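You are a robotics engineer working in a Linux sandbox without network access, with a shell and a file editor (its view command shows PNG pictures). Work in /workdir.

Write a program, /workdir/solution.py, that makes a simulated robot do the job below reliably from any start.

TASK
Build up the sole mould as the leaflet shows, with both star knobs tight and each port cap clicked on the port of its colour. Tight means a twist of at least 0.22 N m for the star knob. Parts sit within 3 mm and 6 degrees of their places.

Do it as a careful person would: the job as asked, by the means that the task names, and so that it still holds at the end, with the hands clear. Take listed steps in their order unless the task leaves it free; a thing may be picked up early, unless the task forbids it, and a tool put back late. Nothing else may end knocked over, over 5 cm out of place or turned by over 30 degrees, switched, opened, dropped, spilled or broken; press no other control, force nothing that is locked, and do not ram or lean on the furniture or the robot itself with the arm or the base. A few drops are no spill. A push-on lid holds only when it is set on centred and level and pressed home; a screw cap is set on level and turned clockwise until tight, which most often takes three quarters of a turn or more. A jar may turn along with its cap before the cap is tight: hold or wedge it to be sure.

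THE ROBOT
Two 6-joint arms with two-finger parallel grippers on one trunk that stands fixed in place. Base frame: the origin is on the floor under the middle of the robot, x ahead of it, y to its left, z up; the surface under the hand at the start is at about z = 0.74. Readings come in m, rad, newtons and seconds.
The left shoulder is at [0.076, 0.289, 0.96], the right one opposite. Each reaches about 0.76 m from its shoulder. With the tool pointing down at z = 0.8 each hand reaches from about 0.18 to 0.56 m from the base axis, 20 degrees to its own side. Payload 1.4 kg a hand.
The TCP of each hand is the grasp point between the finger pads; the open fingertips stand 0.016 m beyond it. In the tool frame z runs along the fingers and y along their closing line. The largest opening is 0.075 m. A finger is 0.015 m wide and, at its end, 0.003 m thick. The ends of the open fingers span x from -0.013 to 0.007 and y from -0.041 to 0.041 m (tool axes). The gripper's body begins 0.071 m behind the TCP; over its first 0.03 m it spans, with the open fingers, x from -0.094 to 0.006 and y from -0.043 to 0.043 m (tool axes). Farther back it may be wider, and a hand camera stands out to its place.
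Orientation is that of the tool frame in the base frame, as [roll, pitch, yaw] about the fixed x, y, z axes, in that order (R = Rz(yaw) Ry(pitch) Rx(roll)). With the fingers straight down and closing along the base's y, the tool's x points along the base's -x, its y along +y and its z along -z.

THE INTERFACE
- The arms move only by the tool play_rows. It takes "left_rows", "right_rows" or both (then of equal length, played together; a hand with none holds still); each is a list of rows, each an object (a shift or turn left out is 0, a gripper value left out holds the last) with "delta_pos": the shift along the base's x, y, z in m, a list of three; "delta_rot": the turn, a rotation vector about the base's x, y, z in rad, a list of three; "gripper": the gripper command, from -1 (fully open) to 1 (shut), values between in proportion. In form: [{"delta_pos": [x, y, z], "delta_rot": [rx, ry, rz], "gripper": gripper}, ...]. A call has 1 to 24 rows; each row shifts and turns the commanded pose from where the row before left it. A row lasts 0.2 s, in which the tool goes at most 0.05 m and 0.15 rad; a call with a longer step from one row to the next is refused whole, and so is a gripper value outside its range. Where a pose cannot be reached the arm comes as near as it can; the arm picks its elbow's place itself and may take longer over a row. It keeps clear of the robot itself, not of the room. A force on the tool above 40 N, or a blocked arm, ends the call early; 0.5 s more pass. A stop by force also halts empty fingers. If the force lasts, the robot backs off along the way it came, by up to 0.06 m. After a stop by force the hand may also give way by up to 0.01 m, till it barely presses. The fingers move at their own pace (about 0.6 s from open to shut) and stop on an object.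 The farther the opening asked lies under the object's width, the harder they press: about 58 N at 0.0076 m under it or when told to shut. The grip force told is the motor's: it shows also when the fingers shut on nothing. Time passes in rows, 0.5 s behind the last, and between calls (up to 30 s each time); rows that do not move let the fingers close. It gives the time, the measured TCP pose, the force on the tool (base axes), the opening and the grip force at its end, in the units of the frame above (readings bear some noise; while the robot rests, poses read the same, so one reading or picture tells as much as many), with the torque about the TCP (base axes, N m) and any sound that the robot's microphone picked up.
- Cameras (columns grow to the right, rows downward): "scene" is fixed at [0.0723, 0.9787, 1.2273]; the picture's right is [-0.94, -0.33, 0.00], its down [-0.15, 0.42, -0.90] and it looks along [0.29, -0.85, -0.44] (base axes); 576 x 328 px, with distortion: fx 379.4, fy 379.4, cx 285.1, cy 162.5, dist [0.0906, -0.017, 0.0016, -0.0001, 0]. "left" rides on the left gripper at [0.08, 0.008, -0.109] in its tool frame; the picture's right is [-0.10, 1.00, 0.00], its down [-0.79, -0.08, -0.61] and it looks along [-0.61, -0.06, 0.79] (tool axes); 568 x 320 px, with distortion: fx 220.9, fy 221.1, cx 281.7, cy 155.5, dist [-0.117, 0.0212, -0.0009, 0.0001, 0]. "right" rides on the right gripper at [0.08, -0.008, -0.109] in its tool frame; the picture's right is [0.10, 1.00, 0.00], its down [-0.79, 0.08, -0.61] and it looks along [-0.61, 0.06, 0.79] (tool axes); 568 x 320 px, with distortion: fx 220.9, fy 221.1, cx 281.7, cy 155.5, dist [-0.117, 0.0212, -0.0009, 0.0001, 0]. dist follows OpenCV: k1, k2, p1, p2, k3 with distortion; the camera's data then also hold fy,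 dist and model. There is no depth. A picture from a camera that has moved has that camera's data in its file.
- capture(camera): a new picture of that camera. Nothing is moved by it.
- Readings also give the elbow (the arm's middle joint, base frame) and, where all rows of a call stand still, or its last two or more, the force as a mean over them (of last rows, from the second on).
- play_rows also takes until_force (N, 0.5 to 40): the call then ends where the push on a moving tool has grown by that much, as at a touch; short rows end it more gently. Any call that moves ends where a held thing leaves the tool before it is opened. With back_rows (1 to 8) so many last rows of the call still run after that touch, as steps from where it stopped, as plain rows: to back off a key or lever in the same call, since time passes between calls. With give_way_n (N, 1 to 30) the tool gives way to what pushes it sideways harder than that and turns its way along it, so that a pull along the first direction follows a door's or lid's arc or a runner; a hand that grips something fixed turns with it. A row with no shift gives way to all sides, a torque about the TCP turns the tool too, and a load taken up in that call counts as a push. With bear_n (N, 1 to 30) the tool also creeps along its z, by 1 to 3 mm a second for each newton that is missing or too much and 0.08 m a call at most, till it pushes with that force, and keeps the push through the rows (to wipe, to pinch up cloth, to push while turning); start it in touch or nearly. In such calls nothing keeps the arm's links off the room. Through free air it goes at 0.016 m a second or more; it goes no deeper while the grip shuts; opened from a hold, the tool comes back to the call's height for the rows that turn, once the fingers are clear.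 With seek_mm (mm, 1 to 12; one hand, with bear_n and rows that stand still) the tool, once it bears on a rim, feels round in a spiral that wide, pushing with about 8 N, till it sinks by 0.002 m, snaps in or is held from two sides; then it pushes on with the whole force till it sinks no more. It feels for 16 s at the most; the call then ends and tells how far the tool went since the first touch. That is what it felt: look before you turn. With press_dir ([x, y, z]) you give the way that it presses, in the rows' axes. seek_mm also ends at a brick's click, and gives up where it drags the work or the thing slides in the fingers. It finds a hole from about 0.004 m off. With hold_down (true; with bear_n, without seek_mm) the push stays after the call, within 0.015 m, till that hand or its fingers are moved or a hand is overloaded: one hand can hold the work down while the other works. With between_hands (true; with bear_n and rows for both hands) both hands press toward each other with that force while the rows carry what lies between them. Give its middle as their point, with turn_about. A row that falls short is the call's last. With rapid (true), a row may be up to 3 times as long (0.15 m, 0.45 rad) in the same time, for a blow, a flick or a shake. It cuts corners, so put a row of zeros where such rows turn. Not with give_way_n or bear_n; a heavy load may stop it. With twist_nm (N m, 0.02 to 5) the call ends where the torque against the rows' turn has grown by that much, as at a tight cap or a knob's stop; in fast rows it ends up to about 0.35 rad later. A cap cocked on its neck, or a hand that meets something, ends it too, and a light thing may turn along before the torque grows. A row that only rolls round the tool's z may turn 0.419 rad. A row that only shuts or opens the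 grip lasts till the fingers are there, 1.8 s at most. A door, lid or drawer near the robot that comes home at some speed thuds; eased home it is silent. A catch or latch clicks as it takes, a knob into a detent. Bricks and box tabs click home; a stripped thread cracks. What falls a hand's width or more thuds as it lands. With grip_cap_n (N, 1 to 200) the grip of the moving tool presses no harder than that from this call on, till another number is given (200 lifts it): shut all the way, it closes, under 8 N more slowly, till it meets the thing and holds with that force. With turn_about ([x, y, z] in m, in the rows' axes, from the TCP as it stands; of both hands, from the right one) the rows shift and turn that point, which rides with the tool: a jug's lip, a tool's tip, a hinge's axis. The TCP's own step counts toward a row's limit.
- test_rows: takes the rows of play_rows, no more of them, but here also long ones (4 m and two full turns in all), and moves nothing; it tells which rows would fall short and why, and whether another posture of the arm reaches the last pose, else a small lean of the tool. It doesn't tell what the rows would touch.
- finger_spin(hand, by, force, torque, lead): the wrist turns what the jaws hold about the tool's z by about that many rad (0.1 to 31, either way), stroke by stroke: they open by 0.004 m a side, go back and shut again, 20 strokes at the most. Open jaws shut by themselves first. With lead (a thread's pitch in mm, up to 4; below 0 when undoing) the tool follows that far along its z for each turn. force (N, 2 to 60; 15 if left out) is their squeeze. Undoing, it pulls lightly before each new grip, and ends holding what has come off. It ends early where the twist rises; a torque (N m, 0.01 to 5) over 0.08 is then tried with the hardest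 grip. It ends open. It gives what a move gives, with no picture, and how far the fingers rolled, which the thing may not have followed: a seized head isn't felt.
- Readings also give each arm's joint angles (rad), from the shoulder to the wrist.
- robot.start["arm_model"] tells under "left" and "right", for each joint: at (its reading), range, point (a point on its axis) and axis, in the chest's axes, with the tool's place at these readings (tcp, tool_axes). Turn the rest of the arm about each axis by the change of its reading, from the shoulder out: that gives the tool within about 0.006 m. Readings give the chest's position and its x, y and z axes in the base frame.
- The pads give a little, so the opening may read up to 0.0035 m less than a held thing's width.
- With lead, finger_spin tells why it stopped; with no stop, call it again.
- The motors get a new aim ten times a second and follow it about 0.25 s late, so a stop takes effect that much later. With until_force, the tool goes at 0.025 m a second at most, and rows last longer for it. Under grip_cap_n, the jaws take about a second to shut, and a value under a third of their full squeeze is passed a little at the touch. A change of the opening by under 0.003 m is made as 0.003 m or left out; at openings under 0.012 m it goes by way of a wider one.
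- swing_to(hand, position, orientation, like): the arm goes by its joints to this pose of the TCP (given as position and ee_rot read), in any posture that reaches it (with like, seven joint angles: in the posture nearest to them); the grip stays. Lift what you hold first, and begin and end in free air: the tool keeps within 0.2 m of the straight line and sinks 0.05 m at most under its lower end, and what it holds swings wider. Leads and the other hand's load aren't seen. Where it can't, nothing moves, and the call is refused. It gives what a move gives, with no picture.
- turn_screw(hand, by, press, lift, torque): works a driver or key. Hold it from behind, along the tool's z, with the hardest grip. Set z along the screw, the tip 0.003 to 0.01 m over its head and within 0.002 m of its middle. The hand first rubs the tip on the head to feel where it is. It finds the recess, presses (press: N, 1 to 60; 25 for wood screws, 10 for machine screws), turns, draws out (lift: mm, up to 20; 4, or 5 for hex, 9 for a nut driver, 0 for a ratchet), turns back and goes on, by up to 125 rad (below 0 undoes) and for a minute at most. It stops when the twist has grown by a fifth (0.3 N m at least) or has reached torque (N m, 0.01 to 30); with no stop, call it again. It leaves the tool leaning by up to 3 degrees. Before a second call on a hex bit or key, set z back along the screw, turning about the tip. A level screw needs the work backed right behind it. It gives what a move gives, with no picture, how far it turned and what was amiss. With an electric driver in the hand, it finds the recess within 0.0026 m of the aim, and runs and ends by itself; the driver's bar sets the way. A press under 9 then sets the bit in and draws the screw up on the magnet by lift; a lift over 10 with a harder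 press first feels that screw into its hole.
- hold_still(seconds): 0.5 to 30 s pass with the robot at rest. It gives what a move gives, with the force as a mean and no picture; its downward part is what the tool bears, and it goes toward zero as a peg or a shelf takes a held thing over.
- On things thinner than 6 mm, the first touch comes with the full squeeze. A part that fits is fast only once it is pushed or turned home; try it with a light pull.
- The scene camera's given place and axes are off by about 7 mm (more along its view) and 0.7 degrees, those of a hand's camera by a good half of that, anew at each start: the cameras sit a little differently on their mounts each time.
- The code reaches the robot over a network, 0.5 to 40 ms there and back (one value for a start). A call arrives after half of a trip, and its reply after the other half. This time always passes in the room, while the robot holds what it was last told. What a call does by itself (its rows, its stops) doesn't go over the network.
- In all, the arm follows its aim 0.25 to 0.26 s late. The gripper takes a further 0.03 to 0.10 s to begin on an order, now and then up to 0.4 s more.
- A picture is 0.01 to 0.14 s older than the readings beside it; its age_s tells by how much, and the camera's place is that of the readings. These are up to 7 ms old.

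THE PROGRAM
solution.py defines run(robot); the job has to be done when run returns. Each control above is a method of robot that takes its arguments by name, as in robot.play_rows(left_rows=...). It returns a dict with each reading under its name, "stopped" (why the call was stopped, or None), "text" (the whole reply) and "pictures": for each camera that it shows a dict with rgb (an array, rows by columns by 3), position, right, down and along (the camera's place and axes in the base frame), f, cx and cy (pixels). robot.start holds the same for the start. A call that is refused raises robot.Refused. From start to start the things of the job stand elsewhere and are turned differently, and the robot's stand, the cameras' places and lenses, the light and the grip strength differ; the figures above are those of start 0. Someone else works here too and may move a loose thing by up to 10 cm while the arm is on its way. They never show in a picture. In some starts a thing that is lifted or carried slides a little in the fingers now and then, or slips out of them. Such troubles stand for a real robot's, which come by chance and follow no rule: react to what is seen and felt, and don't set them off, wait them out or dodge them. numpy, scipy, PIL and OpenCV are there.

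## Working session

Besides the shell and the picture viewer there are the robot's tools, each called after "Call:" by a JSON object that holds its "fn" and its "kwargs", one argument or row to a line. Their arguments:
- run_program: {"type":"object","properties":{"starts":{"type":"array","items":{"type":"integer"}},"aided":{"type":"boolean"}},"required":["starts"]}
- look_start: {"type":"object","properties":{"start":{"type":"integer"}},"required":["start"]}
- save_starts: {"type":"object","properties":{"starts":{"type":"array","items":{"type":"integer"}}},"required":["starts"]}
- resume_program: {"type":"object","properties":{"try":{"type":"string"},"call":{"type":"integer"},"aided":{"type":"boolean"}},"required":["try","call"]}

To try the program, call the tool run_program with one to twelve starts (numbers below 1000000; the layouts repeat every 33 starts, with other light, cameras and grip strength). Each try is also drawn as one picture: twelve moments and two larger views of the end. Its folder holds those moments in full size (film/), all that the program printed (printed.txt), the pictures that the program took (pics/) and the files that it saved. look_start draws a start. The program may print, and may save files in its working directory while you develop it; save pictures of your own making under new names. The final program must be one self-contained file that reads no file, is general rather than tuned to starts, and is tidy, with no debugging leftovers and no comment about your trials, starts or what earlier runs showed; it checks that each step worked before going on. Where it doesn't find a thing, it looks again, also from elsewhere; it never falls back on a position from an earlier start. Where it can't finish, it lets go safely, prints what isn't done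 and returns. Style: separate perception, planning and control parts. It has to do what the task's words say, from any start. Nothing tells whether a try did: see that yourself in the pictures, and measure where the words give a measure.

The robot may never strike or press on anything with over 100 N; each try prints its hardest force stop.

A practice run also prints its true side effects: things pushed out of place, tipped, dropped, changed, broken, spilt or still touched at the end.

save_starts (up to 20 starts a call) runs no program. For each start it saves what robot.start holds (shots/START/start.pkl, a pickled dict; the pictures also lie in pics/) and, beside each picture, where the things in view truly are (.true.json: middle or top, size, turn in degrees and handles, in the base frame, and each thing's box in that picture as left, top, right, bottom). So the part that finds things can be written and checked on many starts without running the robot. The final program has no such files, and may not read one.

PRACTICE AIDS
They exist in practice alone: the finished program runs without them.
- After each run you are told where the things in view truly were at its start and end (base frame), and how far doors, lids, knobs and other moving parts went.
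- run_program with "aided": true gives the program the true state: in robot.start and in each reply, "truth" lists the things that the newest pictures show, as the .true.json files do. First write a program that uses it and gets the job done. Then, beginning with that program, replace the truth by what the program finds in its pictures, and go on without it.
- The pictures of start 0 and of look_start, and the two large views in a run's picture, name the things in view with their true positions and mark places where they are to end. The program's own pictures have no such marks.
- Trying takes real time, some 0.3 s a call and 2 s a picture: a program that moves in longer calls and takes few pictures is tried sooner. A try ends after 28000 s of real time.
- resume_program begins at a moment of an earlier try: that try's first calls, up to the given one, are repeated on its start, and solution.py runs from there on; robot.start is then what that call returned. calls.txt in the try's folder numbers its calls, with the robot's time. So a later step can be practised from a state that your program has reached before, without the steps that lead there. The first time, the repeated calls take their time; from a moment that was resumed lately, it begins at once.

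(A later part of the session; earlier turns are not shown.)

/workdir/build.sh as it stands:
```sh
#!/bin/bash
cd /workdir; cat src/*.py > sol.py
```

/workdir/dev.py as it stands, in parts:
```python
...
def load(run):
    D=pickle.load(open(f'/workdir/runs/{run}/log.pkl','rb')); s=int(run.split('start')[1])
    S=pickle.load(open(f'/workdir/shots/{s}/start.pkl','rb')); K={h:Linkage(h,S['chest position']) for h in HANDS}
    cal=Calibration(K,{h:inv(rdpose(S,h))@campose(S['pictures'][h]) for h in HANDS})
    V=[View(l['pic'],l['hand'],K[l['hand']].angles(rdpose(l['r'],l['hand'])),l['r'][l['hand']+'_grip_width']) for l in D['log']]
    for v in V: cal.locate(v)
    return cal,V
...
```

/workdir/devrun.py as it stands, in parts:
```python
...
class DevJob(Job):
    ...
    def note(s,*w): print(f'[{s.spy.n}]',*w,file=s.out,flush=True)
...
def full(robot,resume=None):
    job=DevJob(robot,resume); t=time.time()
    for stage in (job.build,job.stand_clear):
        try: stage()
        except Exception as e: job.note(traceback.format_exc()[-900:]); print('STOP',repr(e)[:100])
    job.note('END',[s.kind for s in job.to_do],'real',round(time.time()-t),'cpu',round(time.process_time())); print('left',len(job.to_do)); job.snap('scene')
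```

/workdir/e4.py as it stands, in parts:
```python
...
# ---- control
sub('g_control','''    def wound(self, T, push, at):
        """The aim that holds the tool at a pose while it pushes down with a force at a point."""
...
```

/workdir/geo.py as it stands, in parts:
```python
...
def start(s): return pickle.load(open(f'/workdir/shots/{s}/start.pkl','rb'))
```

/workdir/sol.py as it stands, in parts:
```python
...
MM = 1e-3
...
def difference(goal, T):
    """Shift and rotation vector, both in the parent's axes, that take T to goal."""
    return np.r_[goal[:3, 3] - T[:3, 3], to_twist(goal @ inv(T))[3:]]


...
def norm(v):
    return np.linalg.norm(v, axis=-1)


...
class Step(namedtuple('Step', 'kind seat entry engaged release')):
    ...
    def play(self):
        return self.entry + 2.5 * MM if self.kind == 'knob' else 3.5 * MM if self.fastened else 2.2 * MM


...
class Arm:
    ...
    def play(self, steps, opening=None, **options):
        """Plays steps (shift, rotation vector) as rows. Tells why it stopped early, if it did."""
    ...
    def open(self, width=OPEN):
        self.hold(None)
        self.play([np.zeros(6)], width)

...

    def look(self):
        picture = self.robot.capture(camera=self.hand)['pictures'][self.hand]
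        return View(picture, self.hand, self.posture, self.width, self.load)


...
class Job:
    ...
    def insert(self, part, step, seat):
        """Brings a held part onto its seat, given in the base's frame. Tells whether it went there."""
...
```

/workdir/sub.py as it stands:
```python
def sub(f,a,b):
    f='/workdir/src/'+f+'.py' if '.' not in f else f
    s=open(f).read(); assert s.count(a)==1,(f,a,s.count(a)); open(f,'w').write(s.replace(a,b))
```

```bash
cd /workdir; tail -n +301 src/e_scene.py
```

```text
            self.calibration.marks[name] = flat(*T[:2, 3], top.corner[2], yaw_of(T))
            channels[(abs(apply(inv(T), top.points)[..., :2]) < (x + .02, y + .02)).all(-1)] = 0

    def find_leaflet(self, views):
        top = TopView(views, (.4, .85, *self.REGION[2:]), TABLE, 4 * MM)
        points = grid_points(-.03, .03, -.24, .24, top.step)
        weights = np.where((points[:, :1] > 0) & (abs(points[:, 1:2]) < .21), 1., -1.)
        score, yaw = top.match(top.mean(lambda c: likeness(c, 'paper')), lambda a: (apply(turn(2, a), points), weights),
                               np.arange(-40, 41) * DEG)
        score, T = top.peaks(score, yaw, 1, .1)[0]
        self.leaflet = T if score > .15 * (weights > 0).sum() else None

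    def follow(self, view, held=Solids([])):
        """Keeps the calibration up to date with a new picture. Gives the base's pose as that picture shows it."""
        self.locate([view])
        calibration, seen = self.calibration, None
        calibration.carry_on(.004)
        hiding = sum((p.kind.shape.solids.placed(self.pose_of(p), 1.5 * MM) for p in self.parts
                      if not p.hand and self.pose_of(p) is not None), held)
        for name, shape in LANDMARKS.items():
            T, doubt = calibration.mark(name), calibration.doubt_of(view, name)
            fit = fit_pose([view], shape, T, 4 * doubt, hiding, (5, 3, 2, 1.5))
            if fit.hits > max(20, .45 * fit.edges):
                calibration.add(view, name, fit)
                seen = inv(view.camera) @ fit.pose if name == 'base' else seen
        calibration.solve()
        self.locate([view])
        return None if seen is None else view.camera @ seen

    # ---- the loose parts -----------------------------------------------------------------

    def best_views(self, views, kind, point, surroundings, count=5):
        """A few near views that show a place, from as different sides as there are."""
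        probes = point + np.vstack([np.eye(3), -np.eye(3)[:2]]) * .7 * kind.radius * (1, 1, .3)
        worth = {v: v.shows(probes, v.blockers + surroundings).mean() ** 2 / norm(v.camera[:3, 3] - point) ** 2 for v in views}
        chosen = []
        while len(chosen) < count and worth and max(worth.values()) > 0:
            chosen.append(max(worth, key=worth.get))
            del worth[chosen[-1]]
            for view in worth:
                worth[view] *= min(1, .5 + norm(unit(view.camera[:3, 3] - point) - unit(chosen[-1].camera[:3, 3] - point)))
        return chosen

    @staticmethod
    def judge(views, kind, fit, surroundings):
        """Rates a fit by its edges, by the colour within them and by how that colour ends at them."""
        points, inner, steps = apply(fit.pose, kind.body), [[0]], [[0]]
        for view in views:
            def like(pixels):
                return likeness(view.colours(pixels), kind.paint)

            edges = Edges(view, kind.shape, fit.pose, view.blockers + surroundings)
            inner.append(like(view.project(points[view.shows(points, view.blockers + surroundings)])))
            steps.append(abs(like(edges.pixels + 2 * edges.normals) - like(edges.pixels - 2 * edges.normals)))
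        paint, contrast = np.concatenate(inner).mean(), np.concatenate(steps).mean()
        ends = sum(end_evidence(view, kind, fit.pose, view.blockers + surroundings) for view in views) if kind.ends else 0
        hits = fit.hits
        if kind.paint == 'steel' and abs(fit.pose[2, 2]) < .5:
            hits = (hits + fit.edges * np.concatenate([[0]] + [sheen(v, fit.pose, v.blockers + surroundings) for v in views]).mean()) / 2
        return Find((hits - .4 * fit.edges + 10 * ends) * paint, fit.pose, hits / max(fit.edges, 6 + 8 * len(views)), paint, contrast, ends)

    def settle_fit(self, views, kind, T, surroundings, ground):
        """Fits a part that rests near pose T. On uneven ground it may lean."""
        corners = apply(T, kind.corners)
        level = np.ptp(ground.widened(4 * MM).at(corners)) < MM and abs(corners[:, 2].min() - ground.at(corners[0])) < 2 * MM
        finds = [fit_pose(views, kind.shape, T, doubt_about(T, kind.middle, (3, 3, .4), (.4, .4, 8)), surroundings)]
        if not level:
            lean = min(12., .012 / kind.radius / DEG / 2)
            doubt = doubt_about(T, kind.middle, (2.5, 2.5, 3), (lean, lean, min(5., lean)))
            T = search_pose(views, kind.shape, T, doubt, surroundings, (2.5, 1.5, 1))
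            finds.append(fit_pose(views, kind.shape, T, doubt, surroundings, (3, 2, 1.5)))
        flat_find, *leaning = (self.judge(views, kind, fit, surroundings) for fit in finds)
        return leaning[0] if leaning and leaning[0].score > 1.1 * flat_find.score + 2 else flat_find

    def examine(self, views, part, spot, yaw, ground):
        """The best account of a part lying within a centimetre or so of a spot."""
        kind = part.kind
        levels = ground.levels(spot * (1, 1, 0) + grid_points(-1, 1, -1, 1, .25) * min(kind.radius, .04))
        point = np.r_[spot[:2], levels[0] + kind.middle[2]]
        surroundings = self.surroundings(point, kind.radius, part)
        views = self.best_views(views, kind, point, surroundings)
        probes = [Probe(view, kind, point, surroundings) for view in views[:3]]
        shifts, step, guesses = grid_points(-12, 12, -12, 12, 1.5) * MM, min(18 * DEG, 4 * MM / kind.radius), []
        shifts = shifts[norm(shifts) < 13.5 * MM]
        for level, prop, pitch in itertools.product(levels if views else [], kind.props, kind.rests):
            for a in kind.yaws(pitch, step) if yaw is None else yaw + np.add.outer((0, np.pi), (-step, 0, step)).ravel():
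                T = kind.resting(*spot[:2], level + prop, a, pitch)
                score = sum(probe.scores(T, shifts) for probe in probes)
                T = shift(*shifts[score.argmax()]) @ T
                if ground.bears(kind, T, 6 * MM):
                    guesses.append((score.max(), pitch, T))
        guesses.sort(key=lambda guess: -guess[0])
        guesses = guesses[:2] + [g for g in guesses[2:] if kind.symmetry == 1 or g[1] not in (guesses[0][1], guesses[1][1])][:1]
        finds = [self.settle_fit(views, kind, T, surroundings, ground) for score, _, T in guesses if score > .6 * guesses[0][0] > 0]
        if kind.ends:
            over = shift(*kind.middle) @ turn(1, np.pi) @ shift(*-kind.middle)
            finds += [self.settle_fit(views, kind, find.pose @ over, surroundings, ground) for find in finds[:1]]
        return max(finds, key=lambda find: find.score, default=None)

    @staticmethod
    def spots(top, kind, free):
        """Places, with yaws where they tell, at which a top view looks like a part of this kind."""
        like = top.mean(lambda colours: likeness(colours, kind.paint))[..., 0]
        if kind.slotted or kind.paint not in ('metal', 'steel'):
            marks = top.mean(slots)[..., 0] * like * free if kind.slotted else like * free
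            size = .3 * kind.radius / top.step
            response = cv2.GaussianBlur(marks, (0, 0), size) - cv2.GaussianBlur(marks, (0, 0), 4 * size)
            peaks = top.peaks(response * free, 0 * response, 4 if kind.slotted else 6, .02)
            yield from ((T[:3, 3], None) for score, T in peaks if score > max(.07, .25 * peaks[0][0]))
        if kind.paint in ('metal', 'steel', 'slate'):
            if kind.paint == 'steel':
                channels = top.mean(lambda colours: np.log(colours[..., 1] + .05))
                stripe = grid_points(-.024, .024, -.004, .004, top.step)
                weights = np.cos(stripe[:, 1:2] / .004 * np.pi)
                weights -= weights.mean()
                template, pitch = lambda yaw: (apply(turn(2, yaw), stripe), 6 * weights / len(stripe)), np.pi / 2
            else:
                channels = np.dstack([top.field * top.free[..., None], like])
                template, pitch = functools.partial(outline_template, kind), 0
            score, yaw = top.match(channels, template, kind.yaws(pitch, 2 * top.step / kind.radius))
            yield from ((T[:3, 3], yaw_of(T) if kind.symmetry else None)
                        for score, T in top.peaks(score * free, yaw, 5 if kind.paint == 'steel' else 3, .02) if score > .35)

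    def top_views(self, views, region, ground):
        """A fine top view for the small parts and a coarse one for the large, without what is known there."""
        broad = ground.widened(-18 * MM).widened(18 * MM)
        tops = [TopView(views, region, TABLE + z * MM, step * MM, broad) for z, step in ((17, 2), (29, 3.5))]
        for top in tops:
            top.free = top.seen & self.on_table(top.points, 0)
            on_base = apply(inv(self.base), top.points)[..., :2] / MM
            top.mould = (abs(on_base) < (141, 81)).all(-1)
            for port in PORTS.values():
                top.free &= norm(on_base - port) > 16
            steps = cv2.morphologyEx(ground.at(top.points), cv2.MORPH_GRADIENT, np.ones((7, 7))) > MM
            top.field = top.mean(lambda colours: edge_field(170 * colours, 1.2), 2)
            top.field *= (np.where(steps, .4, 1) * self.on_table(top.points, .012))[..., None]
        return tops

    def on_table(self, points, margin):
        inside = (points[..., :2] @ self.table[:, :2].T + self.table[:, 2]).max(-1) < -margin
        if self.leaflet is not None:
            x, y, _ = np.moveaxis(apply(inv(self.leaflet), points), -1, 0)
            inside &= (x < -margin) | (abs(y) > .225 + margin)
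        return inside

    def find_table(self, views):
        top = TopView(views, self.REGION, TABLE, 5 * MM)
        bare = top.mean(lambda colours: likeness(colours, 'table'))[..., 0] > .5
        bare = cv2.morphologyEx(np.uint8(bare), cv2.MORPH_OPEN, np.ones((5, 5))) > 0
        marks = [apply(T, shape.corners[0]) for shape, T in self.fixtures()]
        self.table = hull(np.vstack([top.points[bare]] + marks)[:, :2])

    def rack_places(self, name):
        places = {'pin': [(*p, 0) for p in RACK_PINS], 'sprue': [(*RACK_SPRUE, RACK_HEIGHT - 8)]}.get(name, [])
        return [self.calibration.mark('parts board') @ shift(*np.array(p) * MM) for p in places]

    def confirm(self, views, part, T, doubt):
        """Fits a part where it is expected."""
        point = apply(T, part.kind.middle)
        surroundings = self.surroundings(point, part.kind.radius, part)
        views = self.best_views(views, part.kind, point, surroundings)
        return self.judge(views, part.kind, fit_pose(views, part.kind.shape, T, doubt, surroundings), surroundings)

    def in_hand(self, views, part, doubt):
        """Fits a part between the fingers, once as it was held and once as it may have slid. Poses are in the tool frame.

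        The doubt is about the point of contact. The second find is None unless it is clearly the better one.
        """
        kind, contact, views = part.kind, part.grasp.held @ part.grasp.contact, [view.from_tool() for view in views]
        A, back = adjoint(part.grasp.contact), inv(part.grasp.contact)
        steady = self.judge(views, kind, fit_pose(views, kind.shape, part.grasp.held, A @ doubt @ A.T), Solids([]))
        slides = np.array([(x * MM, 0, z * MM, 0, pitch * DEG, yaw * DEG) for x, z, pitch, yaw in itertools.product(
            np.arange(-10, 10.1, 1.25), np.arange(-7.5, 10.1, 1.25), (-2, 0, 2), (-2, 0, 2) if kind.symmetry == 1 else (0,))])
        guesses = []
        for pitch in np.arange(-18, 19, 6) * DEG:
            T = contact @ turn(1, pitch) @ back
            edges = [Edges(view, kind.shape, T, view.blockers) for view in views]
            score = sum(e.agreement(slides @ A.T, 1.5) for e in edges) / np.sqrt(sum(len(e.points) for e in edges) + 20)
            score -= (((slides + (0, 0, 0, 0, pitch, 0)) / SLIDE) ** 2).sum(1) / 10
            guesses.append((score.max(), T @ from_twist(A @ slides[score.argmax()])))
        T = max(guesses, key=lambda guess: guess[0])[1]
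        slid = self.judge(views, kind, fit_pose(views, kind.shape, T, A @ spread(np.array([.8, .4, .8]), 1.5) @ A.T, reaches=(3, 2, 1.5)), Solids([]))
        better = slid.share > max(steady.share + (.08 if kind.mass else .2), .55) and slid.paint > .8 * steady.paint
        return steady, slid if better else None

    def on_seat(self, views, part, seat, up_to):
        """Fits a part that stands on its seat or above it; a large one may be cocked. Gives the find and its height over the seat."""
        kind, seat = part.kind, (self.base if len(views) > 1 or views[0].base is None else views[0].base) @ seat
        surroundings = self.surroundings(seat[:3, 3], kind.radius, part)
        guesses = [shift(z=z) @ seat for z in np.arange(0, up_to, 2.5 * MM)]
        for z in np.arange(4 * MM, up_to, 10 * MM) if kind.symmetry == 1 else ():
            doubt = doubt_about(seat, kind.middle, (.7, .7, 3), np.array([1, 1, .1]) * .3 / kind.radius)
            guesses.append(search_pose(views, kind.shape, shift(z=z) @ seat, doubt, surroundings, (3, 2, 1.5)))
        finds = [self.judge(views, kind, fit_pose(views, kind.shape, T, spread(np.array([.4, .4, 1]), .5), surroundings, (2, 1.5)), surroundings)
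                 for T in guesses]
        find = max(finds, key=lambda find: find.share - .1 * (find is not finds[0]))
        return find, (apply(find.pose, kind.middle) - apply(seat, kind.middle))[2]

    def gone(self, views):
        """The loose parts whose places these pictures show bare."""
        for part in self.parts:
            if part.loose:
                points, likes = apply(part.pose, part.kind.body), []
                for view in views:
                    if norm(view.camera[:3, 3] - points[0]) < .3 and view.shows(points, view.blockers).all():
                        if view.shows(points, self.surroundings(points.mean(0), .05, part)).mean() > .7:
                            likes.append(likeness(view.colours(view.project(points)), part.kind.paint).mean())
                if likes and max(likes) < .1:
                    yield part

    def taken(self, kind, T, but=None):
        """Whether something else is known to be there."""
        points = apply(T, kind.body)
        others = [(p.kind, self.pose_of(p)) for p in self.parts if p is not but and not p.hand and self.pose_of(p) is not None]
        return any((other.shape.solids.placed(U).distance(points) < 0).mean() > .25
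                   or (kind.shape.solids.placed(T).distance(apply(U, other.body)) < 0).mean() > .25 for other, U in others)

    def search(self, views, region=REGION, wanted=None):
        """Looks in some pictures for all parts whose place is not known, for the large ones first."""
        ground = Relief(self.fixtures())
        tops = self.top_views(views, region, ground)
        self.debug = []
        for name, kind in sorted(KINDS.items(), key=lambda item: -np.ptp(item[1].corners[:, :2])):
            missing = sorted((p for p in self.parts if p.name == name and p.missing), key=lambda p: p is wanted)
            if not missing:
                continue
            part, top, tried = missing[-1], tops[int(kind.radius > .05)], []
            self.cover(tops)
            self.assign(missing, [self.confirm(views, part, T, doubt_about(T, (0, 0, 0), (1.5, 1.5, .4), (1.5, 1.5, 1)))
                                  for T in self.rack_places(name)])
            for area in (~top.mould, top.mould):
                for spot, yaw in self.spots(top, kind, top.free & area) if missing or part is wanted else []:
                    good = [f for _, f in tried if f and kind.accepts(f, .1) and not self.taken(kind, f.pose)]
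                    if yaw is not None and len(good) >= len(missing):
                        break
                    if not any(norm((apply(f.pose, kind.middle) - spot)[:2]) < .012 for f in good):
                        tried.append((spot, self.examine(views, part, spot, yaw, ground)))
                self.assign(missing, [find for _, find in tried])
            tried.sort(key=lambda t: -t[1].share * t[1].paint if t[1] else -.15)
            self.hints[name] = [(apply(f.pose, kind.middle), yaw_of(f.pose)) if f and f.paint > .3 else (spot, None) for spot, f in tried
                                if (missing or f and kind.accepts(f, -.1)) and not (f and self.taken(kind, f.pose))][:5]

    def cover(self, tops):
        """Takes the places of the known parts out of the search."""
        for part, top in itertools.product(self.parts, tops):
            if part.loose:
                middle = apply(part.pose, part.kind.middle)
                near = top.free & (norm(top.points - middle) < part.kind.radius + .02)
                top.free[near] = part.kind.shape.solids.placed(part.pose).distance(top.points[near] * (1, 1, 0) + middle * (0, 0, 1)) > 2 * MM

    def assign(self, missing, finds):
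        """Gives the best finds to the missing parts of a kind, and takes those off the list."""
        self.debug += [(missing[0].name, f) for f in finds if f and missing]
        for find in sorted(filter(None, finds), key=lambda find: -find.share * min(find.paint, .7) * (1 + find.contrast)):
            if missing and missing[0].kind.accepts(find) and not self.taken(missing[0].kind, find.pose):
                missing.pop().lay(find.pose)
```

```bash
cd /workdir; cat src/f_planning.py; cat devrun.py; cat lg.sh; cat kv.py; cat dev.py
```

```text
# ======================================================================================
# Planning
# ======================================================================================

HOVER = 40 * MM
CLEARANCE = 14 * MM
GAP = 18 * MM                   # by so much the fingers open wider than a part
CLUTTER = TABLE + 38 * MM       # a part that has not been found may reach this high
STROKE_STEP = .135
STROKE_ROWS = 24
FIRST_TURN = 70 * DEG           # a knob is turned at least this far before it is first let go
SLACKS = np.array([0, 2, 4, 8]) * MM
TOUCHES = np.array([(0, 0, 3), (0, 0, 8), (0, 0, 11), (0, 0, 13), (3, 0, 13)]) * MM


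class Grasp(namedtuple('Grasp', 'tool touch width opening')):
    """The tool's pose in a part's frame, where in the tool frame the fingers touch, and their gap on and off the part."""

    @property
    def contact(self):
        return self.tool @ shift(*self.touch)

    @property
    def held(self):
        return inv(self.tool)

    @property
    def cost(self):
        return (self.touch[2] / (16 * MM)) ** 2 + abs(self.touch[0]) / (6 * MM)


def closing_skin(width, opening):
    """The opened gripper, and the room that its fingertips sweep as they close on a part of that width."""
    tips = [skin[skin[:, 2] > 0] for skin in (gripper_skin(width), gripper_skin((width + opening) / 2))]
    return np.vstack([gripper_skin(opening), *tips])


@functools.cache
def grasps_for(kind, gap):
    """The ways to hold a part: each grip, from each direction round the closing line, more or less deep."""
    tumbles, grasps = len(kind.rests) > 1, []
    for grip, width in kind.grips:
        endwise = abs(grip[2, 1]) > .5
        angles = np.arange(-165, 181, 15) if endwise else np.arange(-172.5, 181, 7.5) if tumbles else np.arange(-45, 46, 7.5)
        if endwise and not kind.symmetry:
            angles = (-90, -30, 0, 30, 90)
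        opening = min(OPEN, width + gap)
        skins = np.vstack([gripper_skin(opening), gripper_skin(width + 8 * MM)])
        for side, angle, touch in itertools.product((0, np.pi) if kind.symmetry or endwise else (0,), angles, TOUCHES):
            tool = grip @ turn(2, side) @ tool_pose((0, 0, 0), 0, angle * DEG) @ shift(*-touch)
            if kind.shape.solids.distance(apply(tool, skins)).min() > 1.5 * MM:
                grasps.append(Grasp(tool, touch, width, opening))
    return grasps


def spins_of(kind):
    """Turns about its z axis that leave a part as it was."""
    count = kind.symmetry or 24
    return np.array([turn(2, 2 * np.pi * k / count) for k in range(count)])


def levelled(kind, T):
    """The same pose of a round part, with its y axis level."""
    return T if kind.symmetry or lean_of(T) < 3 * DEG else T @ turn(2, np.arctan2(T[2, 1], T[2, 0]))


class Planner:
    """Rates tool poses and finds ways for the arms, against the scene as it stands. In a tight place it keeps less distance."""

    def __init__(self, scene, but=None, tight=False):
        self.scene, self.calibration = scene, scene.calibration
        self.relief, self.gap = scene.relief(but), 6 * MM if tight else GAP
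        self.near, self.wide, self.safe = (self.relief.widened(margin * MM) for margin in (-2 if tight else 2, 12, 12))
        self.safe.height = np.maximum(self.safe.height, CLUTTER)

    def costs(self, hand, tools, skin, steep=58 * DEG, hover=HOVER):
        """What it costs to come down to each of a stack of tool poses; infinite where that cannot be."""
        linkage, flat_tools = self.calibration.linkages[hand], tools.reshape(-1, 4, 4)
        tilt = np.arccos(np.clip(-flat_tools[:, 2, 2], -1, 1))
        roll = abs(flat_tools[:, 2, 1])
        cost = np.where((tilt < steep) & (roll < .4), (tilt / (35 * DEG)) ** 2 + 2 * roll, np.inf)
        for lift in (0, hover):
            ok = np.isfinite(cost)
            cost[ok] += linkage.strain(self.calibration.angles(hand, shift(z=lift) @ flat_tools[ok])) / 2
        for relief, points, least, ease in ((self.near, skin[skin[:, 2] > -12 * MM], 1.2 * MM, 1.5 * MM),
                                            (self.near, skin[skin[:, 2] <= -12 * MM], 3 * MM, 5 * MM)):
            ok = np.isfinite(cost)
            room = relief.clearance(flat_tools[ok], points) - least
            cost[ok] += np.where(room > 0, np.maximum(1 - room / ease, 0) ** 2, np.inf)
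        return cost.reshape(tools.shape[:-2])

    def raised(self, hand, q, lift):
        """A posture with the tool that much higher, drawn in and tilted where the arm needs it."""
        linkage = self.calibration.linkages[hand]
        T, inward = linkage.frames(q)[-1], -np.array([np.cos(q[0]), np.sin(q[0]), 0])
        for pull in np.arange(0, .15, .005):
            higher = linkage.angles(shift(*inward * pull) @ shift(z=lift) @ T)
            if higher[2] > min(q[2], linkage.LOW[2]) - 1e-6:
                return np.clip(higher, np.minimum(linkage.LOW, q), np.maximum(linkage.HIGH, q))
        return q

    def room(self, hand, postures, points):
        tools = np.array([self.calibration.true_frames(hand, q, 0)[-1] for q in postures])
        return self.safe.clearance(tools, points).min()

    def way(self, hand, start, goal, points):
        """Postures that lead up from one posture, then over everything to another; points ride on the tool."""
        lifts = [next((h for h in np.arange(0, .16, .01) if self.room(hand, [self.raised(hand, q, h)], points) > CLEARANCE), .1)
                 for q in (start, goal)]
        most, best = 0, None
        for more, detour in itertools.product(np.arange(0, .15, .02), (False, True)):
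            up, down = ([self.raised(hand, q, h) for h in np.linspace(0, lift + more, 1 + int(np.ceil((lift + more) / .03)))]
                        for q, lift in zip((start, goal), lifts))
            middle = [np.r_[q[0], .25, 1.5, 1.2, q[4:]] for q in (up[-1], down[-1])] * detour
            across = [up[-1], *middle, down[-1]]
            room = self.room(hand, np.vstack([np.linspace(a, b, 3 + int(norm(b - a) / .06)) for a, b in zip(across, across[1:])]), points)
            if room > most:
                most, best = room, (up[1:], middle + down[::-1])
            if room > CLEARANCE:
                break
        if best is None:
            raise Trouble(f'no clear way for the {hand} arm')
        return best

    def poke(self, point, opening):
        """The hand and the tool pose with which to set the fingertips on a point."""
        tips = [(tilt, (FINGER[0, 2 if tilt > 0 else 1] if tilt else FINGER[0, 1:3].mean(), 0, FINGER[0, 0])) for tilt in range(-10, 41, 10)]
        tools = np.array([tool_pose(point, yaw * DEG, tilt * DEG) @ shift(*-np.array(tip) * MM) for yaw in range(0, 360, 15) for tilt, tip in tips])
        costs = {hand: self.costs(hand, shift(z=6 * MM) @ tools, gripper_skin(opening), hover=25 * MM) for hand in HANDS}
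        hand = min(HANDS, key=lambda hand: costs[hand].min())
        if not np.isfinite(costs[hand].min()):
            raise Trouble('no room for the fingertips')
        return hand, tools[costs[hand].argmin()]

    def stroke(self, kind, seat):
        """The hand and its tool poses, in the seat's frame, for the longest clockwise turn that it can give a knob."""
        (grip, width), best = kind.grips[0], (-np.inf, None, None)
        for hand, tilt in itertools.product(HANDS, np.arange(-10, 41, 10) * DEG):
            tools = np.array([tool_pose((0, 0, grip[2, 3]), yaw, tilt) @ shift(z=-5 * MM) for yaw in np.arange(0, -4 * np.pi, -STROKE_STEP)])
            easy = self.costs(hand, seat @ tools, closing_skin(width, width + GAP), hover=15 * MM) < .35 + (tilt / (35 * DEG)) ** 2
            ends = np.flatnonzero(np.diff(np.r_[0, easy, 0])).reshape(-1, 2)
            for first, last in ends:
                if (last - first) * STROKE_STEP - 3 * abs(tilt) > best[0] and last - first > 3:
                    best = (last - first) * STROKE_STEP - 3 * abs(tilt), hand, tools[max(first, (first + last - STROKE_ROWS) // 2):last][:STROKE_ROWS + 1]
        if best[1] is None:
            raise Trouble('no room to turn the knob')
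        return best[1:]

    def viewpoints(self, point, distance):
        """Tool poses from which a hand's camera sees a point at about that distance, with their costs."""
        found = []
        for hand, farther in itertools.product(HANDS, (0, .015, .03, .05)):
            camera = self.calibration.mount(hand)
            aims = [shift(*-apply(camera, unit(np.array([x, -.22, 1])) * (distance + farther))) for x in (-.4, 0, .4)]
            tools = np.array([tool_pose(point, yaw * DEG, tilt * DEG) @ aim for aim in aims
                              for yaw in range(0, 360, 15) for tilt in range(-30, 31, 10)])
            tools = tools[np.isfinite(self.calibration.linkages[hand].strain(self.calibration.angles(hand, tools)))]
            tools = tools[self.safe.clearance(tools, gripper_skin(OPEN)) > CLEARANCE + MM]
            cost = self.costs(hand, tools, gripper_skin(OPEN), hover=0) + farther / .025
            found += [(c, hand, T, unit((T @ camera)[:3, 3] - point)) for c, T in zip(cost, tools) if np.isfinite(c)]
        return found


class Route:
    """How a part gets to its seat: at once, or by way of free spots where it is set down and taken anew."""

    def __init__(self, planner, part, seat):
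        self.planner, self.part, self.kind, self.seat = planner, part, part.kind, seat
        self.regrasp = 6. if part.name == 'pin' else 3.
        self.grasps = grasps_for(self.kind, planner.gap)
        self.stations, self.onward = [], None

    def rate(self, hand, poses, grasps, slacks=(0,)):
        """Costs by pose of the part and by grasp; poses is a stack for all grasps, or one for each.

        At a price, the tool may stay higher by one of the slacks.
        """
        tools = poses.reshape(len(poses), -1, 4, 4) @ np.array([g.tool for g in grasps])
        cost, widths = np.empty(tools.shape[:2]), np.array([g.width for g in grasps])
        for width, opening in {(g.width, g.opening) for g in grasps}:
            cost[:, widths == width] = np.min([self.planner.costs(hand, shift(z=slack) @ tools[:, widths == width], closing_skin(width, opening))
                                               + slack / (2 * MM) for slack in slacks], 0)
        return cost

    def free_spots(self, T):
        """Level places, not too close together, that have room for the part in the attitude of pose T."""
        planner, radius = self.planner, self.kind.radius
        outline = hull(apply(T, self.kind.corners)[:, :2])
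        foot = grid_points(-radius, radius, -radius, radius, min(radius / 3, .012))
        foot = foot[(foot[:, :2] @ outline[:, :2].T + outline[:, 2]).max(1) < 4 * MM]
        points, under = self.places, self.places[:, None] + foot
        free = (planner.wide.at(under).max(1) < points[:, 2] + MM) & (self.sunk.at(under).min(1) > points[:, 2] - MM)
        points, spots = points[free], []
        points = points[planner.scene.on_table(points[:, None] + foot, .02).all(1)]
        while len(points) and len(spots) < 8:
            spots.append(points[0])
            points = points[norm(points - points[0]) > .06]
        return spots

    def list_places(self):
        """Points on the table and the boards; the uncrowded ones between the arms come first."""
        relief = self.planner.relief
        points = grid_points(.24, .56, -.3, .6, .01)
        points[:, 2] = relief.at(points)
        points = points[points[:, 2] < TABLE + (BOARD_HEIGHT + 1) * MM]
        crowding = (relief.at(points[:, None] + grid_points(-.05, .05, -.05, .05, .01)) - points[:, 2:]).clip(0, .03).mean(1)
        self.places = points[np.argsort(norm(points[:, :2] - (.35, 0)) + 30 * crowding)]
        self.sunk = relief.widened(-6 * MM)

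    def leaning(self, poses, grasps):
        """By pose and grasp, how a part is let go to come to rest in that pose; it may lean to spare the hand a steep tilt."""
        contacts = np.array([g.contact for g in grasps])
        placed = poses[:, None] @ contacts
        tilt = np.arctan2(-placed[..., 2, 0], -placed[..., 2, 2])
        lean = np.sign(tilt) * np.clip(abs(tilt) - 30 * DEG, 0, self.kind.leeway)
        turns = np.tile(np.eye(4), (*lean.shape, 1, 1))
        turns[..., :3, :3] = Rotation.from_rotvec(lean.reshape(-1, 1) * (0, 1, 0)).as_matrix().reshape(*lean.shape, 3, 3)
        leant = placed @ turns @ np.linalg.inv(contacts)
        leant[..., 2, 3] = -(leant[..., 2, :3] @ self.kind.corners.T).min(-1)
        return leant

    def put_costs(self, hand, grasps, slacks=(0,)):
        """For each station and grasp, the cost and the pose of setting the part down there."""
        costs, poses = [], []
        for variants, spots in self.stations:
            options = self.leaning(variants, grasps)
            askew = np.arccos(np.clip((options[..., 2, :3] * variants[:, None, 2, :3]).sum(-1), -1, 1))
            for spot in spots:
                cost = self.rate(hand, shift(*spot) @ options, grasps, slacks) + 3 * askew
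                costs.append(cost.min(0))
                poses.append(shift(*spot) @ options[cost.argmin(0), np.arange(len(grasps))])
        return np.array(costs), np.array(poses)

    def add_stations(self, pitch):
        """Adds free spots at which the part can rest at that pitch."""
        for yaw in self.kind.yaws(pitch, 30 * DEG if pitch or self.kind.symmetry == 1 else np.pi):
            T = self.kind.resting(0, 0, 0, yaw, pitch)
            self.stations.append((T @ spins_of(self.kind), self.free_spots(T)[:4 if pitch else 8]))

    def plan_stations(self, pitch):
        """Adds stations, and finds what it costs to go on from each."""
        self.list_places()
        self.add_stations(pitch)
        poses = [shift(*spot) @ variants for variants, spots in self.stations for spot in spots]
        if not poses:
            raise Trouble('no free spot on the table')
        take = {h: np.array([self.rate(h, T, self.grasps).min(0) for T in poses]) + [g.cost for g in self.grasps] for h in HANDS}
        put = {h: self.put_costs(h, self.grasps)[0] for h in HANDS}
        for _ in range(3):
            self.onward = self.regrasp + np.min([(take[h] + self.holding[h]).min(1) for h in HANDS], 0)
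            self.holding = {h: np.minimum(self.holding[h], (put[h] + self.onward[:, None]).min(0)) for h in HANDS}

    def seat_costs(self, hand, grasps, slacks=(0,)):
        """Costs by spin and grasp. A push along the fingers is the surest."""
        slant = np.array([np.arccos(np.clip(-g.tool[2, 2], -1, 1)) for g in grasps])
        turns = (0, -FIRST_TURN / 2, -FIRST_TURN) if self.part.name == 'knob' else (0,)
        costs = [self.rate(hand, self.seat @ turn(2, angle) @ spins_of(self.kind), grasps, slacks) for angle in turns]
        return np.mean(costs, 0) + (slant / (30 * DEG)) ** 2

    def pick(self):
        """The cost of the best route, and the hand, the part's pose and the grasp that it begins with."""
        poses = levelled(self.kind, self.part.pose) @ spins_of(self.kind)
        first = {h: self.rate(h, poses, self.grasps) + [g.cost for g in self.grasps] for h in HANDS}
        self.holding = {h: self.seat_costs(h, self.grasps).min(0) for h in HANDS}
        for stops, pitch in enumerate((0, np.pi / 2) if lean_of(self.part.pose) > 45 * DEG else (0,), 1):
            if min((first[h] + self.holding[h]).min() for h in HANDS) > stops * (self.regrasp + 1.5):
                self.plan_stations(pitch)
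        hand = min(HANDS, key=lambda h: (first[h] + self.holding[h]).min())
        total = first[hand] + self.holding[hand]
        spin, index = np.unravel_index(total.argmin(), total.shape)
        return total.min(), hand, poses[spin], self.grasps[index]

    def aside(self, hand, grasp):
        """The easiest pose in which to set a held part down on a free spot."""
        self.list_places()
        for pitch in self.kind.rests[::-1] if self.part.name == 'pin' else self.kind.rests:
            self.add_stations(pitch)
            cost, poses = self.put_costs(hand, [grasp], SLACKS)
            if cost.min(initial=np.inf) < 6:
                break
        if not np.isfinite(cost.min(initial=np.inf)):
            raise Trouble(f'no place to put the {self.part.name}')
        return poses[cost.argmin(), 0]

    def put(self, hand, grasp):
        """Where a held part goes next: whether that is its seat, and its pose there."""
        seat = self.seat_costs(hand, [grasp], SLACKS)[:, 0]
        if not self.stations and not np.isfinite(seat.min()):
            self.plan_stations(0)
        if self.stations:
            cost, poses = self.put_costs(hand, [grasp], SLACKS)
            total = cost[:, 0] + np.minimum(self.onward, 50)
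            if total.min() < seat.min():
                return False, poses[total.argmin(), 0]
        if not np.isfinite(seat.min()):
            raise Trouble(f'no place to put the {self.part.name}')
        return True, self.seat @ spins_of(self.kind)[seat.argmin()]
"""Dev harness: logs calls and kept views."""
import sys,pickle,time,traceback,os,glob,re
os.environ['OMP_NUM_THREADS']=os.environ['OPENBLAS_NUM_THREADS']='1'
from sol import *
cv2.setNumThreads(1); Find.__new__.__defaults__=(0,); Grasp.__new__.__defaults__=(.075,)
np.set_printoptions(precision=1,suppress=True,linewidth=200)
TN={'heel':'heel insert','waist':'waist insert','toe':'toe insert','vent':'vent plug','pin':'guide pin','outer ring':'outer side ring','inner ring':'inner side ring','plate':'core plate','sprue':'sprue bush','collar':'clamp collar','knob':'star knob','red cap':'red port cap','blue cap':'blue port cap'}
class Spy:
    def __init__(s,r): s.r=r; s.start=r.start; s.Refused=r.Refused; s.f=open('texts.txt','w'); s.n=0; s.truth=None; s.last=None
    def __getattr__(s,name):
        def f(**k):
            out=getattr(s.r,name)(**k); s.n+=1; s.truth=out.get('truth',s.truth)
            if name!='capture':
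                s.last=out; h=k.get('hand') or ('left' if 'left_rows' in k else 'right')
                t=out['text']; t=' '.join(l for l in t.split('\n') if not l.startswith(('left_','right_','chest','clock','left joints allow','right joints allow')))
                s.f.write(f"{s.n} {name} {[(a,len(b) if a.endswith('rows') else b) for a,b in k.items()]} {out.get('stopped')} F{out.get(h+'_wrist_force')} M{out.get(h+'_moment')} w{out.get(h+'_grip_width')} | {t[:400]}\n"); s.f.flush()
            return out
        return f
class DevJob(Job):
    def __init__(s,robot,resume=None):
        s.spy=Spy(robot); s.spy.note=s.note; s.out=open('log.txt','w'); s.k=open('kept.pkl','wb')
        if resume is None: Job.__init__(s,s.spy); return
        run,n=resume; d=pickle.load(open(glob.glob(f'/workdir/runs/{run}*')[0]+f'/snap{n}.pkl','rb'))
        s.__dict__.update(d); s.spy.n=n; s.arms={h:Arm(s.spy,h,s.scene.calibration) for h in HANDS}
        for p in s.scene.parts: p.kind=KINDS[p.name]; p.grasp=None
        s.to_do=STEPS[sum(p.seat is not None for p in s.scene.parts):]; s.survey=lambda:None
    def note(s,*w): print(f'[{s.spy.n}]',*w,file=s.out,flush=True)
    def keep(s,*t): pickle.dump((s.spy.n,*t),s.k); s.k.flush()
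    def snap(s,name=None):
        if name: pickle.dump(s.scene,open(name+'.pkl','wb'))
        else: pickle.dump({k:v for k,v in s.__dict__.items() if k not in('spy','out','k','arms','survey')},open(f'snap{s.spy.n}.pkl','wb')); s.note('snap')
    def check_grasp(s,part,*a):
        g0=part.grasp; r=Job.check_grasp(s,part,*a); tr=s.spy.truth
        if tr:
            tr=tr['things'] if isinstance(tr,dict) else tr; T=s.held_pose(part); m=apply(T,part.kind.middle)
            c=[t for t in tr if t['name']==TN[part.name] and norm(t['centre']-m)<.04]; b=[t for t in tr if t['name']=='mould base']
            if b: s.spy.true_base=flat(*b[0]['centre'][:2],.762,b[0]['yaw']*DEG)
            B=s.spy.__dict__.get('true_base')
            if c and B is not None:
                t=min(c,key=lambda t:norm(t['centre']-m)); x=apply(s.scene.base@inv(B),t['centre'])
                s.note('      true-est (tool axes)',s.arms[part.hand].tool[:3,:3].T@(x-m)*1e3,'tilt',t['tilt'],'est',round(lean_of(T)/DEG,1))
                s.keep('truth',part.name,[],dict(g0=tuple(g0),doubt=a,centre=x,t=t,dyaw=yaw_of(s.scene.base@inv(B))))
        return r
    def install(s,step):
        s.snap(); s.note('STEP',[k for k,x in enumerate(STEPS) if x is step][0],step.kind,'t',s.spy.last and s.spy.last['clock'])
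        p=Job.install(s,step); s.truly(step.kind); return p
    def truly(s,name):
        if not s.spy.truth: return
        s.spy.capture(camera='scene'); tr=s.spy.truth
        tr=tr['things'] if isinstance(tr,dict) else tr
        b=[t for t in tr if t['name']=='mould base']
        if not b: return
        B=flat(*b[0]['centre'][:2],.762,b[0]['yaw']*DEG)
        for t in tr:
            x=apply(inv(B),t['centre'])*1e3
            if t['name']==TN[name] and abs(x[0])<140 and abs(x[1])<80: s.note('  TRUE',name,x,'z',(np.array(t['foot_top_z'])-.762)*1e3,'tilt',t['tilt'],'yaw',t['yaw']-b[0]['yaw'])
def guarded(job,f):
    try: f()
    except Exception: job.note(traceback.format_exc()[-700:]); print('EXC')
    job.snap('scene')
def full(robot,resume=None):
    job=DevJob(robot,resume); t=time.time()
    for stage in (job.build,job.stand_clear):
        try: stage()
        except Exception as e: job.note(traceback.format_exc()[-900:]); print('STOP',repr(e)[:100])
    job.note('END',[s.kind for s in job.to_do],'real',round(time.time()-t),'cpu',round(time.process_time())); print('left',len(job.to_do)); job.snap('scene')
#!/bin/bash
# lg.sh run step [lines] : log of one step
awk -v s="$2" '/ STEP /{on=($3==s)} on' /workdir/runs/$1/log.txt | grep -v "snap$" | sed 's/  */ /g' | cut -c1-${4:-130} | head -${3:-70}
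from dev import *
import sys
def kept(run):
    f=open(glob.glob(f'/workdir/runs/{run}*')[0]+'/kept.pkl','rb'); out=[]
    while True:
        try: out.append(pickle.load(f))
        except EOFError: return out
def scene(run): return pickle.load(open(glob.glob(f'/workdir/runs/{run}*')[0]+'/scene.pkl','rb'))
if __name__=='__main__':
    K=kept(sys.argv[1])
    if len(sys.argv)==2: print([(k[0],k[1],k[2]) for k in K])
    else:
        ims=[]; full='f' in sys.argv; bare='b' in sys.argv
        for n,tag,name,V,T in K:
            if str(n) in sys.argv[2:]:
                kind=KINDS[name]
                for v in V:
                    items=[] if bare else [(kind.shape,T)]
                    if full: ims.append(overlay(v,items,1))
                    else: ims.append(zoom(v,apply(T,kind.middle),max(.022,kind.radius*1.4),300,items))
                    cv2.putText(ims[-1],f'{n} {tag}',(2,28),0,.45,(255,255,0),1)
        save(grid(ims,2 if full else 4))
import pickle, json, time, glob
from sol import *
Find.__new__.__defaults__=(0,); Grasp.__new__.__defaults__=(.075,)
np.set_printoptions(precision=1,suppress=True,linewidth=200)
def rdpose(r,h): return pose(Rotation.from_euler('xyz',r[h+'_ee_rot']).as_matrix(),r[h+'_position'])
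def campose(p):
    U,_,V=np.linalg.svd(np.array([p['right'],p['down'],p['along']],float).T); return pose(U@V,p['position'])
def load(run):
    D=pickle.load(open(f'/workdir/runs/{run}/log.pkl','rb')); s=int(run.split('start')[1])
    S=pickle.load(open(f'/workdir/shots/{s}/start.pkl','rb')); K={h:Linkage(h,S['chest position']) for h in HANDS}
    cal=Calibration(K,{h:inv(rdpose(S,h))@campose(S['pictures'][h]) for h in HANDS})
    V=[View(l['pic'],l['hand'],K[l['hand']].angles(rdpose(l['r'],l['hand'])),l['r'][l['hand']+'_grip_width']) for l in D['log']]
    for v in V: cal.locate(v)
    return cal,V
def truth(s):
    out={}
    for f in glob.glob(f'/workdir/shots/{s%33}/pics/*.true.json'):
        for t in json.load(open(f))['things']: out[(t['name'],tuple(t['centre']))]=t
    return list(out.values())
def grid(ims,cols):
    h=max(i.shape[0] for i in ims); w=max(i.shape[1] for i in ims); M=np.zeros((-(-len(ims)//cols)*h,cols*w,3),np.uint8)
    for k,i in enumerate(ims): M[k//cols*h:k//cols*h+i.shape[0],k%cols*w:k%cols*w+i.shape[1]]=np.clip(i,0,255)
    return M
def save(im,name='a'): cv2.imwrite(f'/workdir/v/{name}.png',np.ascontiguousarray(im[:,:,::-1]))
def overlay(v,items,s=2,crop=None,block=True):
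    im=cv2.resize(v.rgb,None,fx=s,fy=s,interpolation=cv2.INTER_CUBIC)
    for shape,T in items:
        e=Edges(v,shape,T,v.blockers if block else Solids([])).pair(1.5); hit=e.hits(T)
        for u,k in zip(e.pixels,hit): cv2.circle(im,(int(((u[0]+.5)*s-.5)*16),int(((u[1]+.5)*s-.5)*16)),14,(0,255,0) if k else (255,0,255),-1,cv2.LINE_AA,4)
    if crop is not None:
        x0,y0,x1,y1=[max(0,int(c*s)) for c in crop]; im=im[y0:y1,x0:x1]
    return im
def around(v,T,shape,m=12):
    u=v.project(apply(T,np.vstack(shape.corners))); return (*(u.min(0)-m),*(u.max(0)+m))
def zoom(v,X,r,n=190,items=(),block=None,gain=1.):
    e=v.camera[:3,3]; z=unit(X-e); x=unit(np.cross(z,(0,0,1.001))); y=np.cross(z,x); a=(np.arange(n)+.5)/n*2*r-r
    P=X+a[None,:,None]*x+a[:,None,None]*y; im=np.clip(v.sample(v.rgb,v.project(P),cv2.INTER_CUBIC)*gain,0,255).astype(np.uint8)
    for shape,T in items:
        ed=Edges(v,shape,T,v.blockers+(block or Solids([]))).pair(1.5); hit=ed.hits(T); Q=apply(T,ed.points)-e; Q=Q/(Q@z)[:,None]*norm(X-e)
        for u,k in zip((np.c_[Q@x,Q@y]+r)/2/r*n-.5,hit): cv2.circle(im,tuple(np.int32(u*16)),16,(0,255,0) if k else (255,0,255),-1,cv2.LINE_AA,4)
    cv2.putText(im,'%d %d'%(np.degrees(np.arccos(-z[2])),norm(X-e)*1e3),(2,12),0,.4,(255,255,0),1); return im
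```

```bash
cd /workdir; cat sub.py; python -c "
import pickle
S=pickle.load(open('shots/3/start.pkl','rb'))
print({k:v for k,v in S['pictures']['left'].items() if k!='rgb'})
print(S['left_position'],S['left_ee_rot'],S['left_joint angles'])
"; cat solution.py; ls runs | tail -30; du -sh runs; df -h . | tail -1
```

```text
def sub(f,a,b):
    f='/workdir/src/'+f+'.py' if '.' not in f else f
    s=open(f).read(); assert s.count(a)==1,(f,a,s.count(a)); open(f,'w').write(s.replace(a,b))
{'position': array([0.2682, 0.1937, 1.0714]), 'right': array([ 0.0974,  0.9952, -0.0088]), 'down': array([ 0.7865, -0.0716,  0.6134]), 'along': array([ 0.6099, -0.0667, -0.7897]), 'f': 220.9, 'cx': 281.7, 'cy': 155.5, 'fy': 221.1, 'dist': array([-1.17e-01,  2.12e-02, -9.00e-04,  1.00e-04,  0.00e+00]), 'model': 'radial', 'age_s': 0.047}
[0.3488, 0.186, 0.9625] [-3.133, 0.003, -3.14] [0.326, 0.3, 0.0, 1.546, 1.288, 1.564, 0.328]
import sys; sys.path.insert(0,'/workdir')
from devrun import *
def run(robot):
    job=DevJob(robot,('026_start14',348)); f=open('/workdir/runs/026_start14/kept.pkl','rb'); Q={}
    while True:
        k=pickle.load(f)
        if k[0] in (353,355): Q[k[0]]=[v.reading for v in k[3]]
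        if k[0]>355: break
    arm=job.arms['left']; job.working='left'; said=[]
    def go(q,w):
        job.travel('left',job.scene.calibration.tool('left',q),w); r0=arm.reply; out=[]; later=[]
        for k in range(3):
            r=job.spy.capture(camera='left'); p=r['pictures']['left']
            if not said: said.append(1); print(list(r),list(p),r['text'][:300])
            out.append(p); later.append(job.spy.play_rows(left_rows=[{}]))
        g=[np.float32(p['rgb'][:150,:,1]) for p in out]
        print('moved',[(1e3*(np.array(r['left_position'])-r0['left_position'])).round(1).tolist() for r in later],
          'px',[np.round(cv2.phaseCorrelate(a,g[-1])[0],1).tolist() for a in g[:2]],
          'cam',[(1e3*(inv(read_pose(r,'left'))@picture_pose(p))[:3,3]).round(1).tolist() for r,p in zip([r0]+later,out)],out[0].get('age_s'))
        arm.reply=job.spy.last
    go(Q[355][0],.028)
    for _ in range(2):
        go(Q[353][0],.075); go(Q[353][1],.075); go(Q[355][0],.028)
014_start33
015_start0
015_start26
016_start0
017_start0
018_start2
018_start5
019_start0
020_start0
020_start1
020_start3
020_start4
021_start0
021_start1
021_start3
021_start4
022_start0
023_start0
024_start0
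025_start0
026_start10
026_start11
026_start12
026_start13
026_start14
026_start7
026_start8
026_start9
027_start14
028_start14
3.0G	runs
/dev/vda        252G  6.1G   76G   8% /
```

```bash
cd /workdir; cat > /tmp/e.py <<'EOF'
import sys; sys.path.insert(0,'/workdir')
from sub import sub
sub('g_control','''    def look(self):
        picture =''','''    def come_to_rest(self):
        """Waits until the readings stand still; the arm may still be moving when a call returns."""
        for k in range(8):
            before = self.tool
            self.play([np.zeros(6)])
            if norm(difference(self.tool, before) * (1, 1, 1, .15, .15, .15)) < .5 * MM:
                break
        if k > 1:
            self.note('      waited', k)

    def look(self):
        self.come_to_rest()
        picture =''')
sub('/workdir/devrun.py',"'cpu',round(time.process_time()))","'cpu',round(time.process_time()),'MB',__import__('resource').getrusage(0).ru_maxrss//1024)")
EOF
python /tmp/e.py; ./build.sh; cat > stub.py <<'EOF'
import sys; sys.path.insert(0,'/workdir')
from devrun import *
def run(robot): full(robot)
EOF
cp stub.py solution.py; python -c "import solution"; free -m
```

```text
               total        used        free      shared  buff/cache   available
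Mem:            3984         394        3424          13         399        3590
Swap:              0           0           0
```

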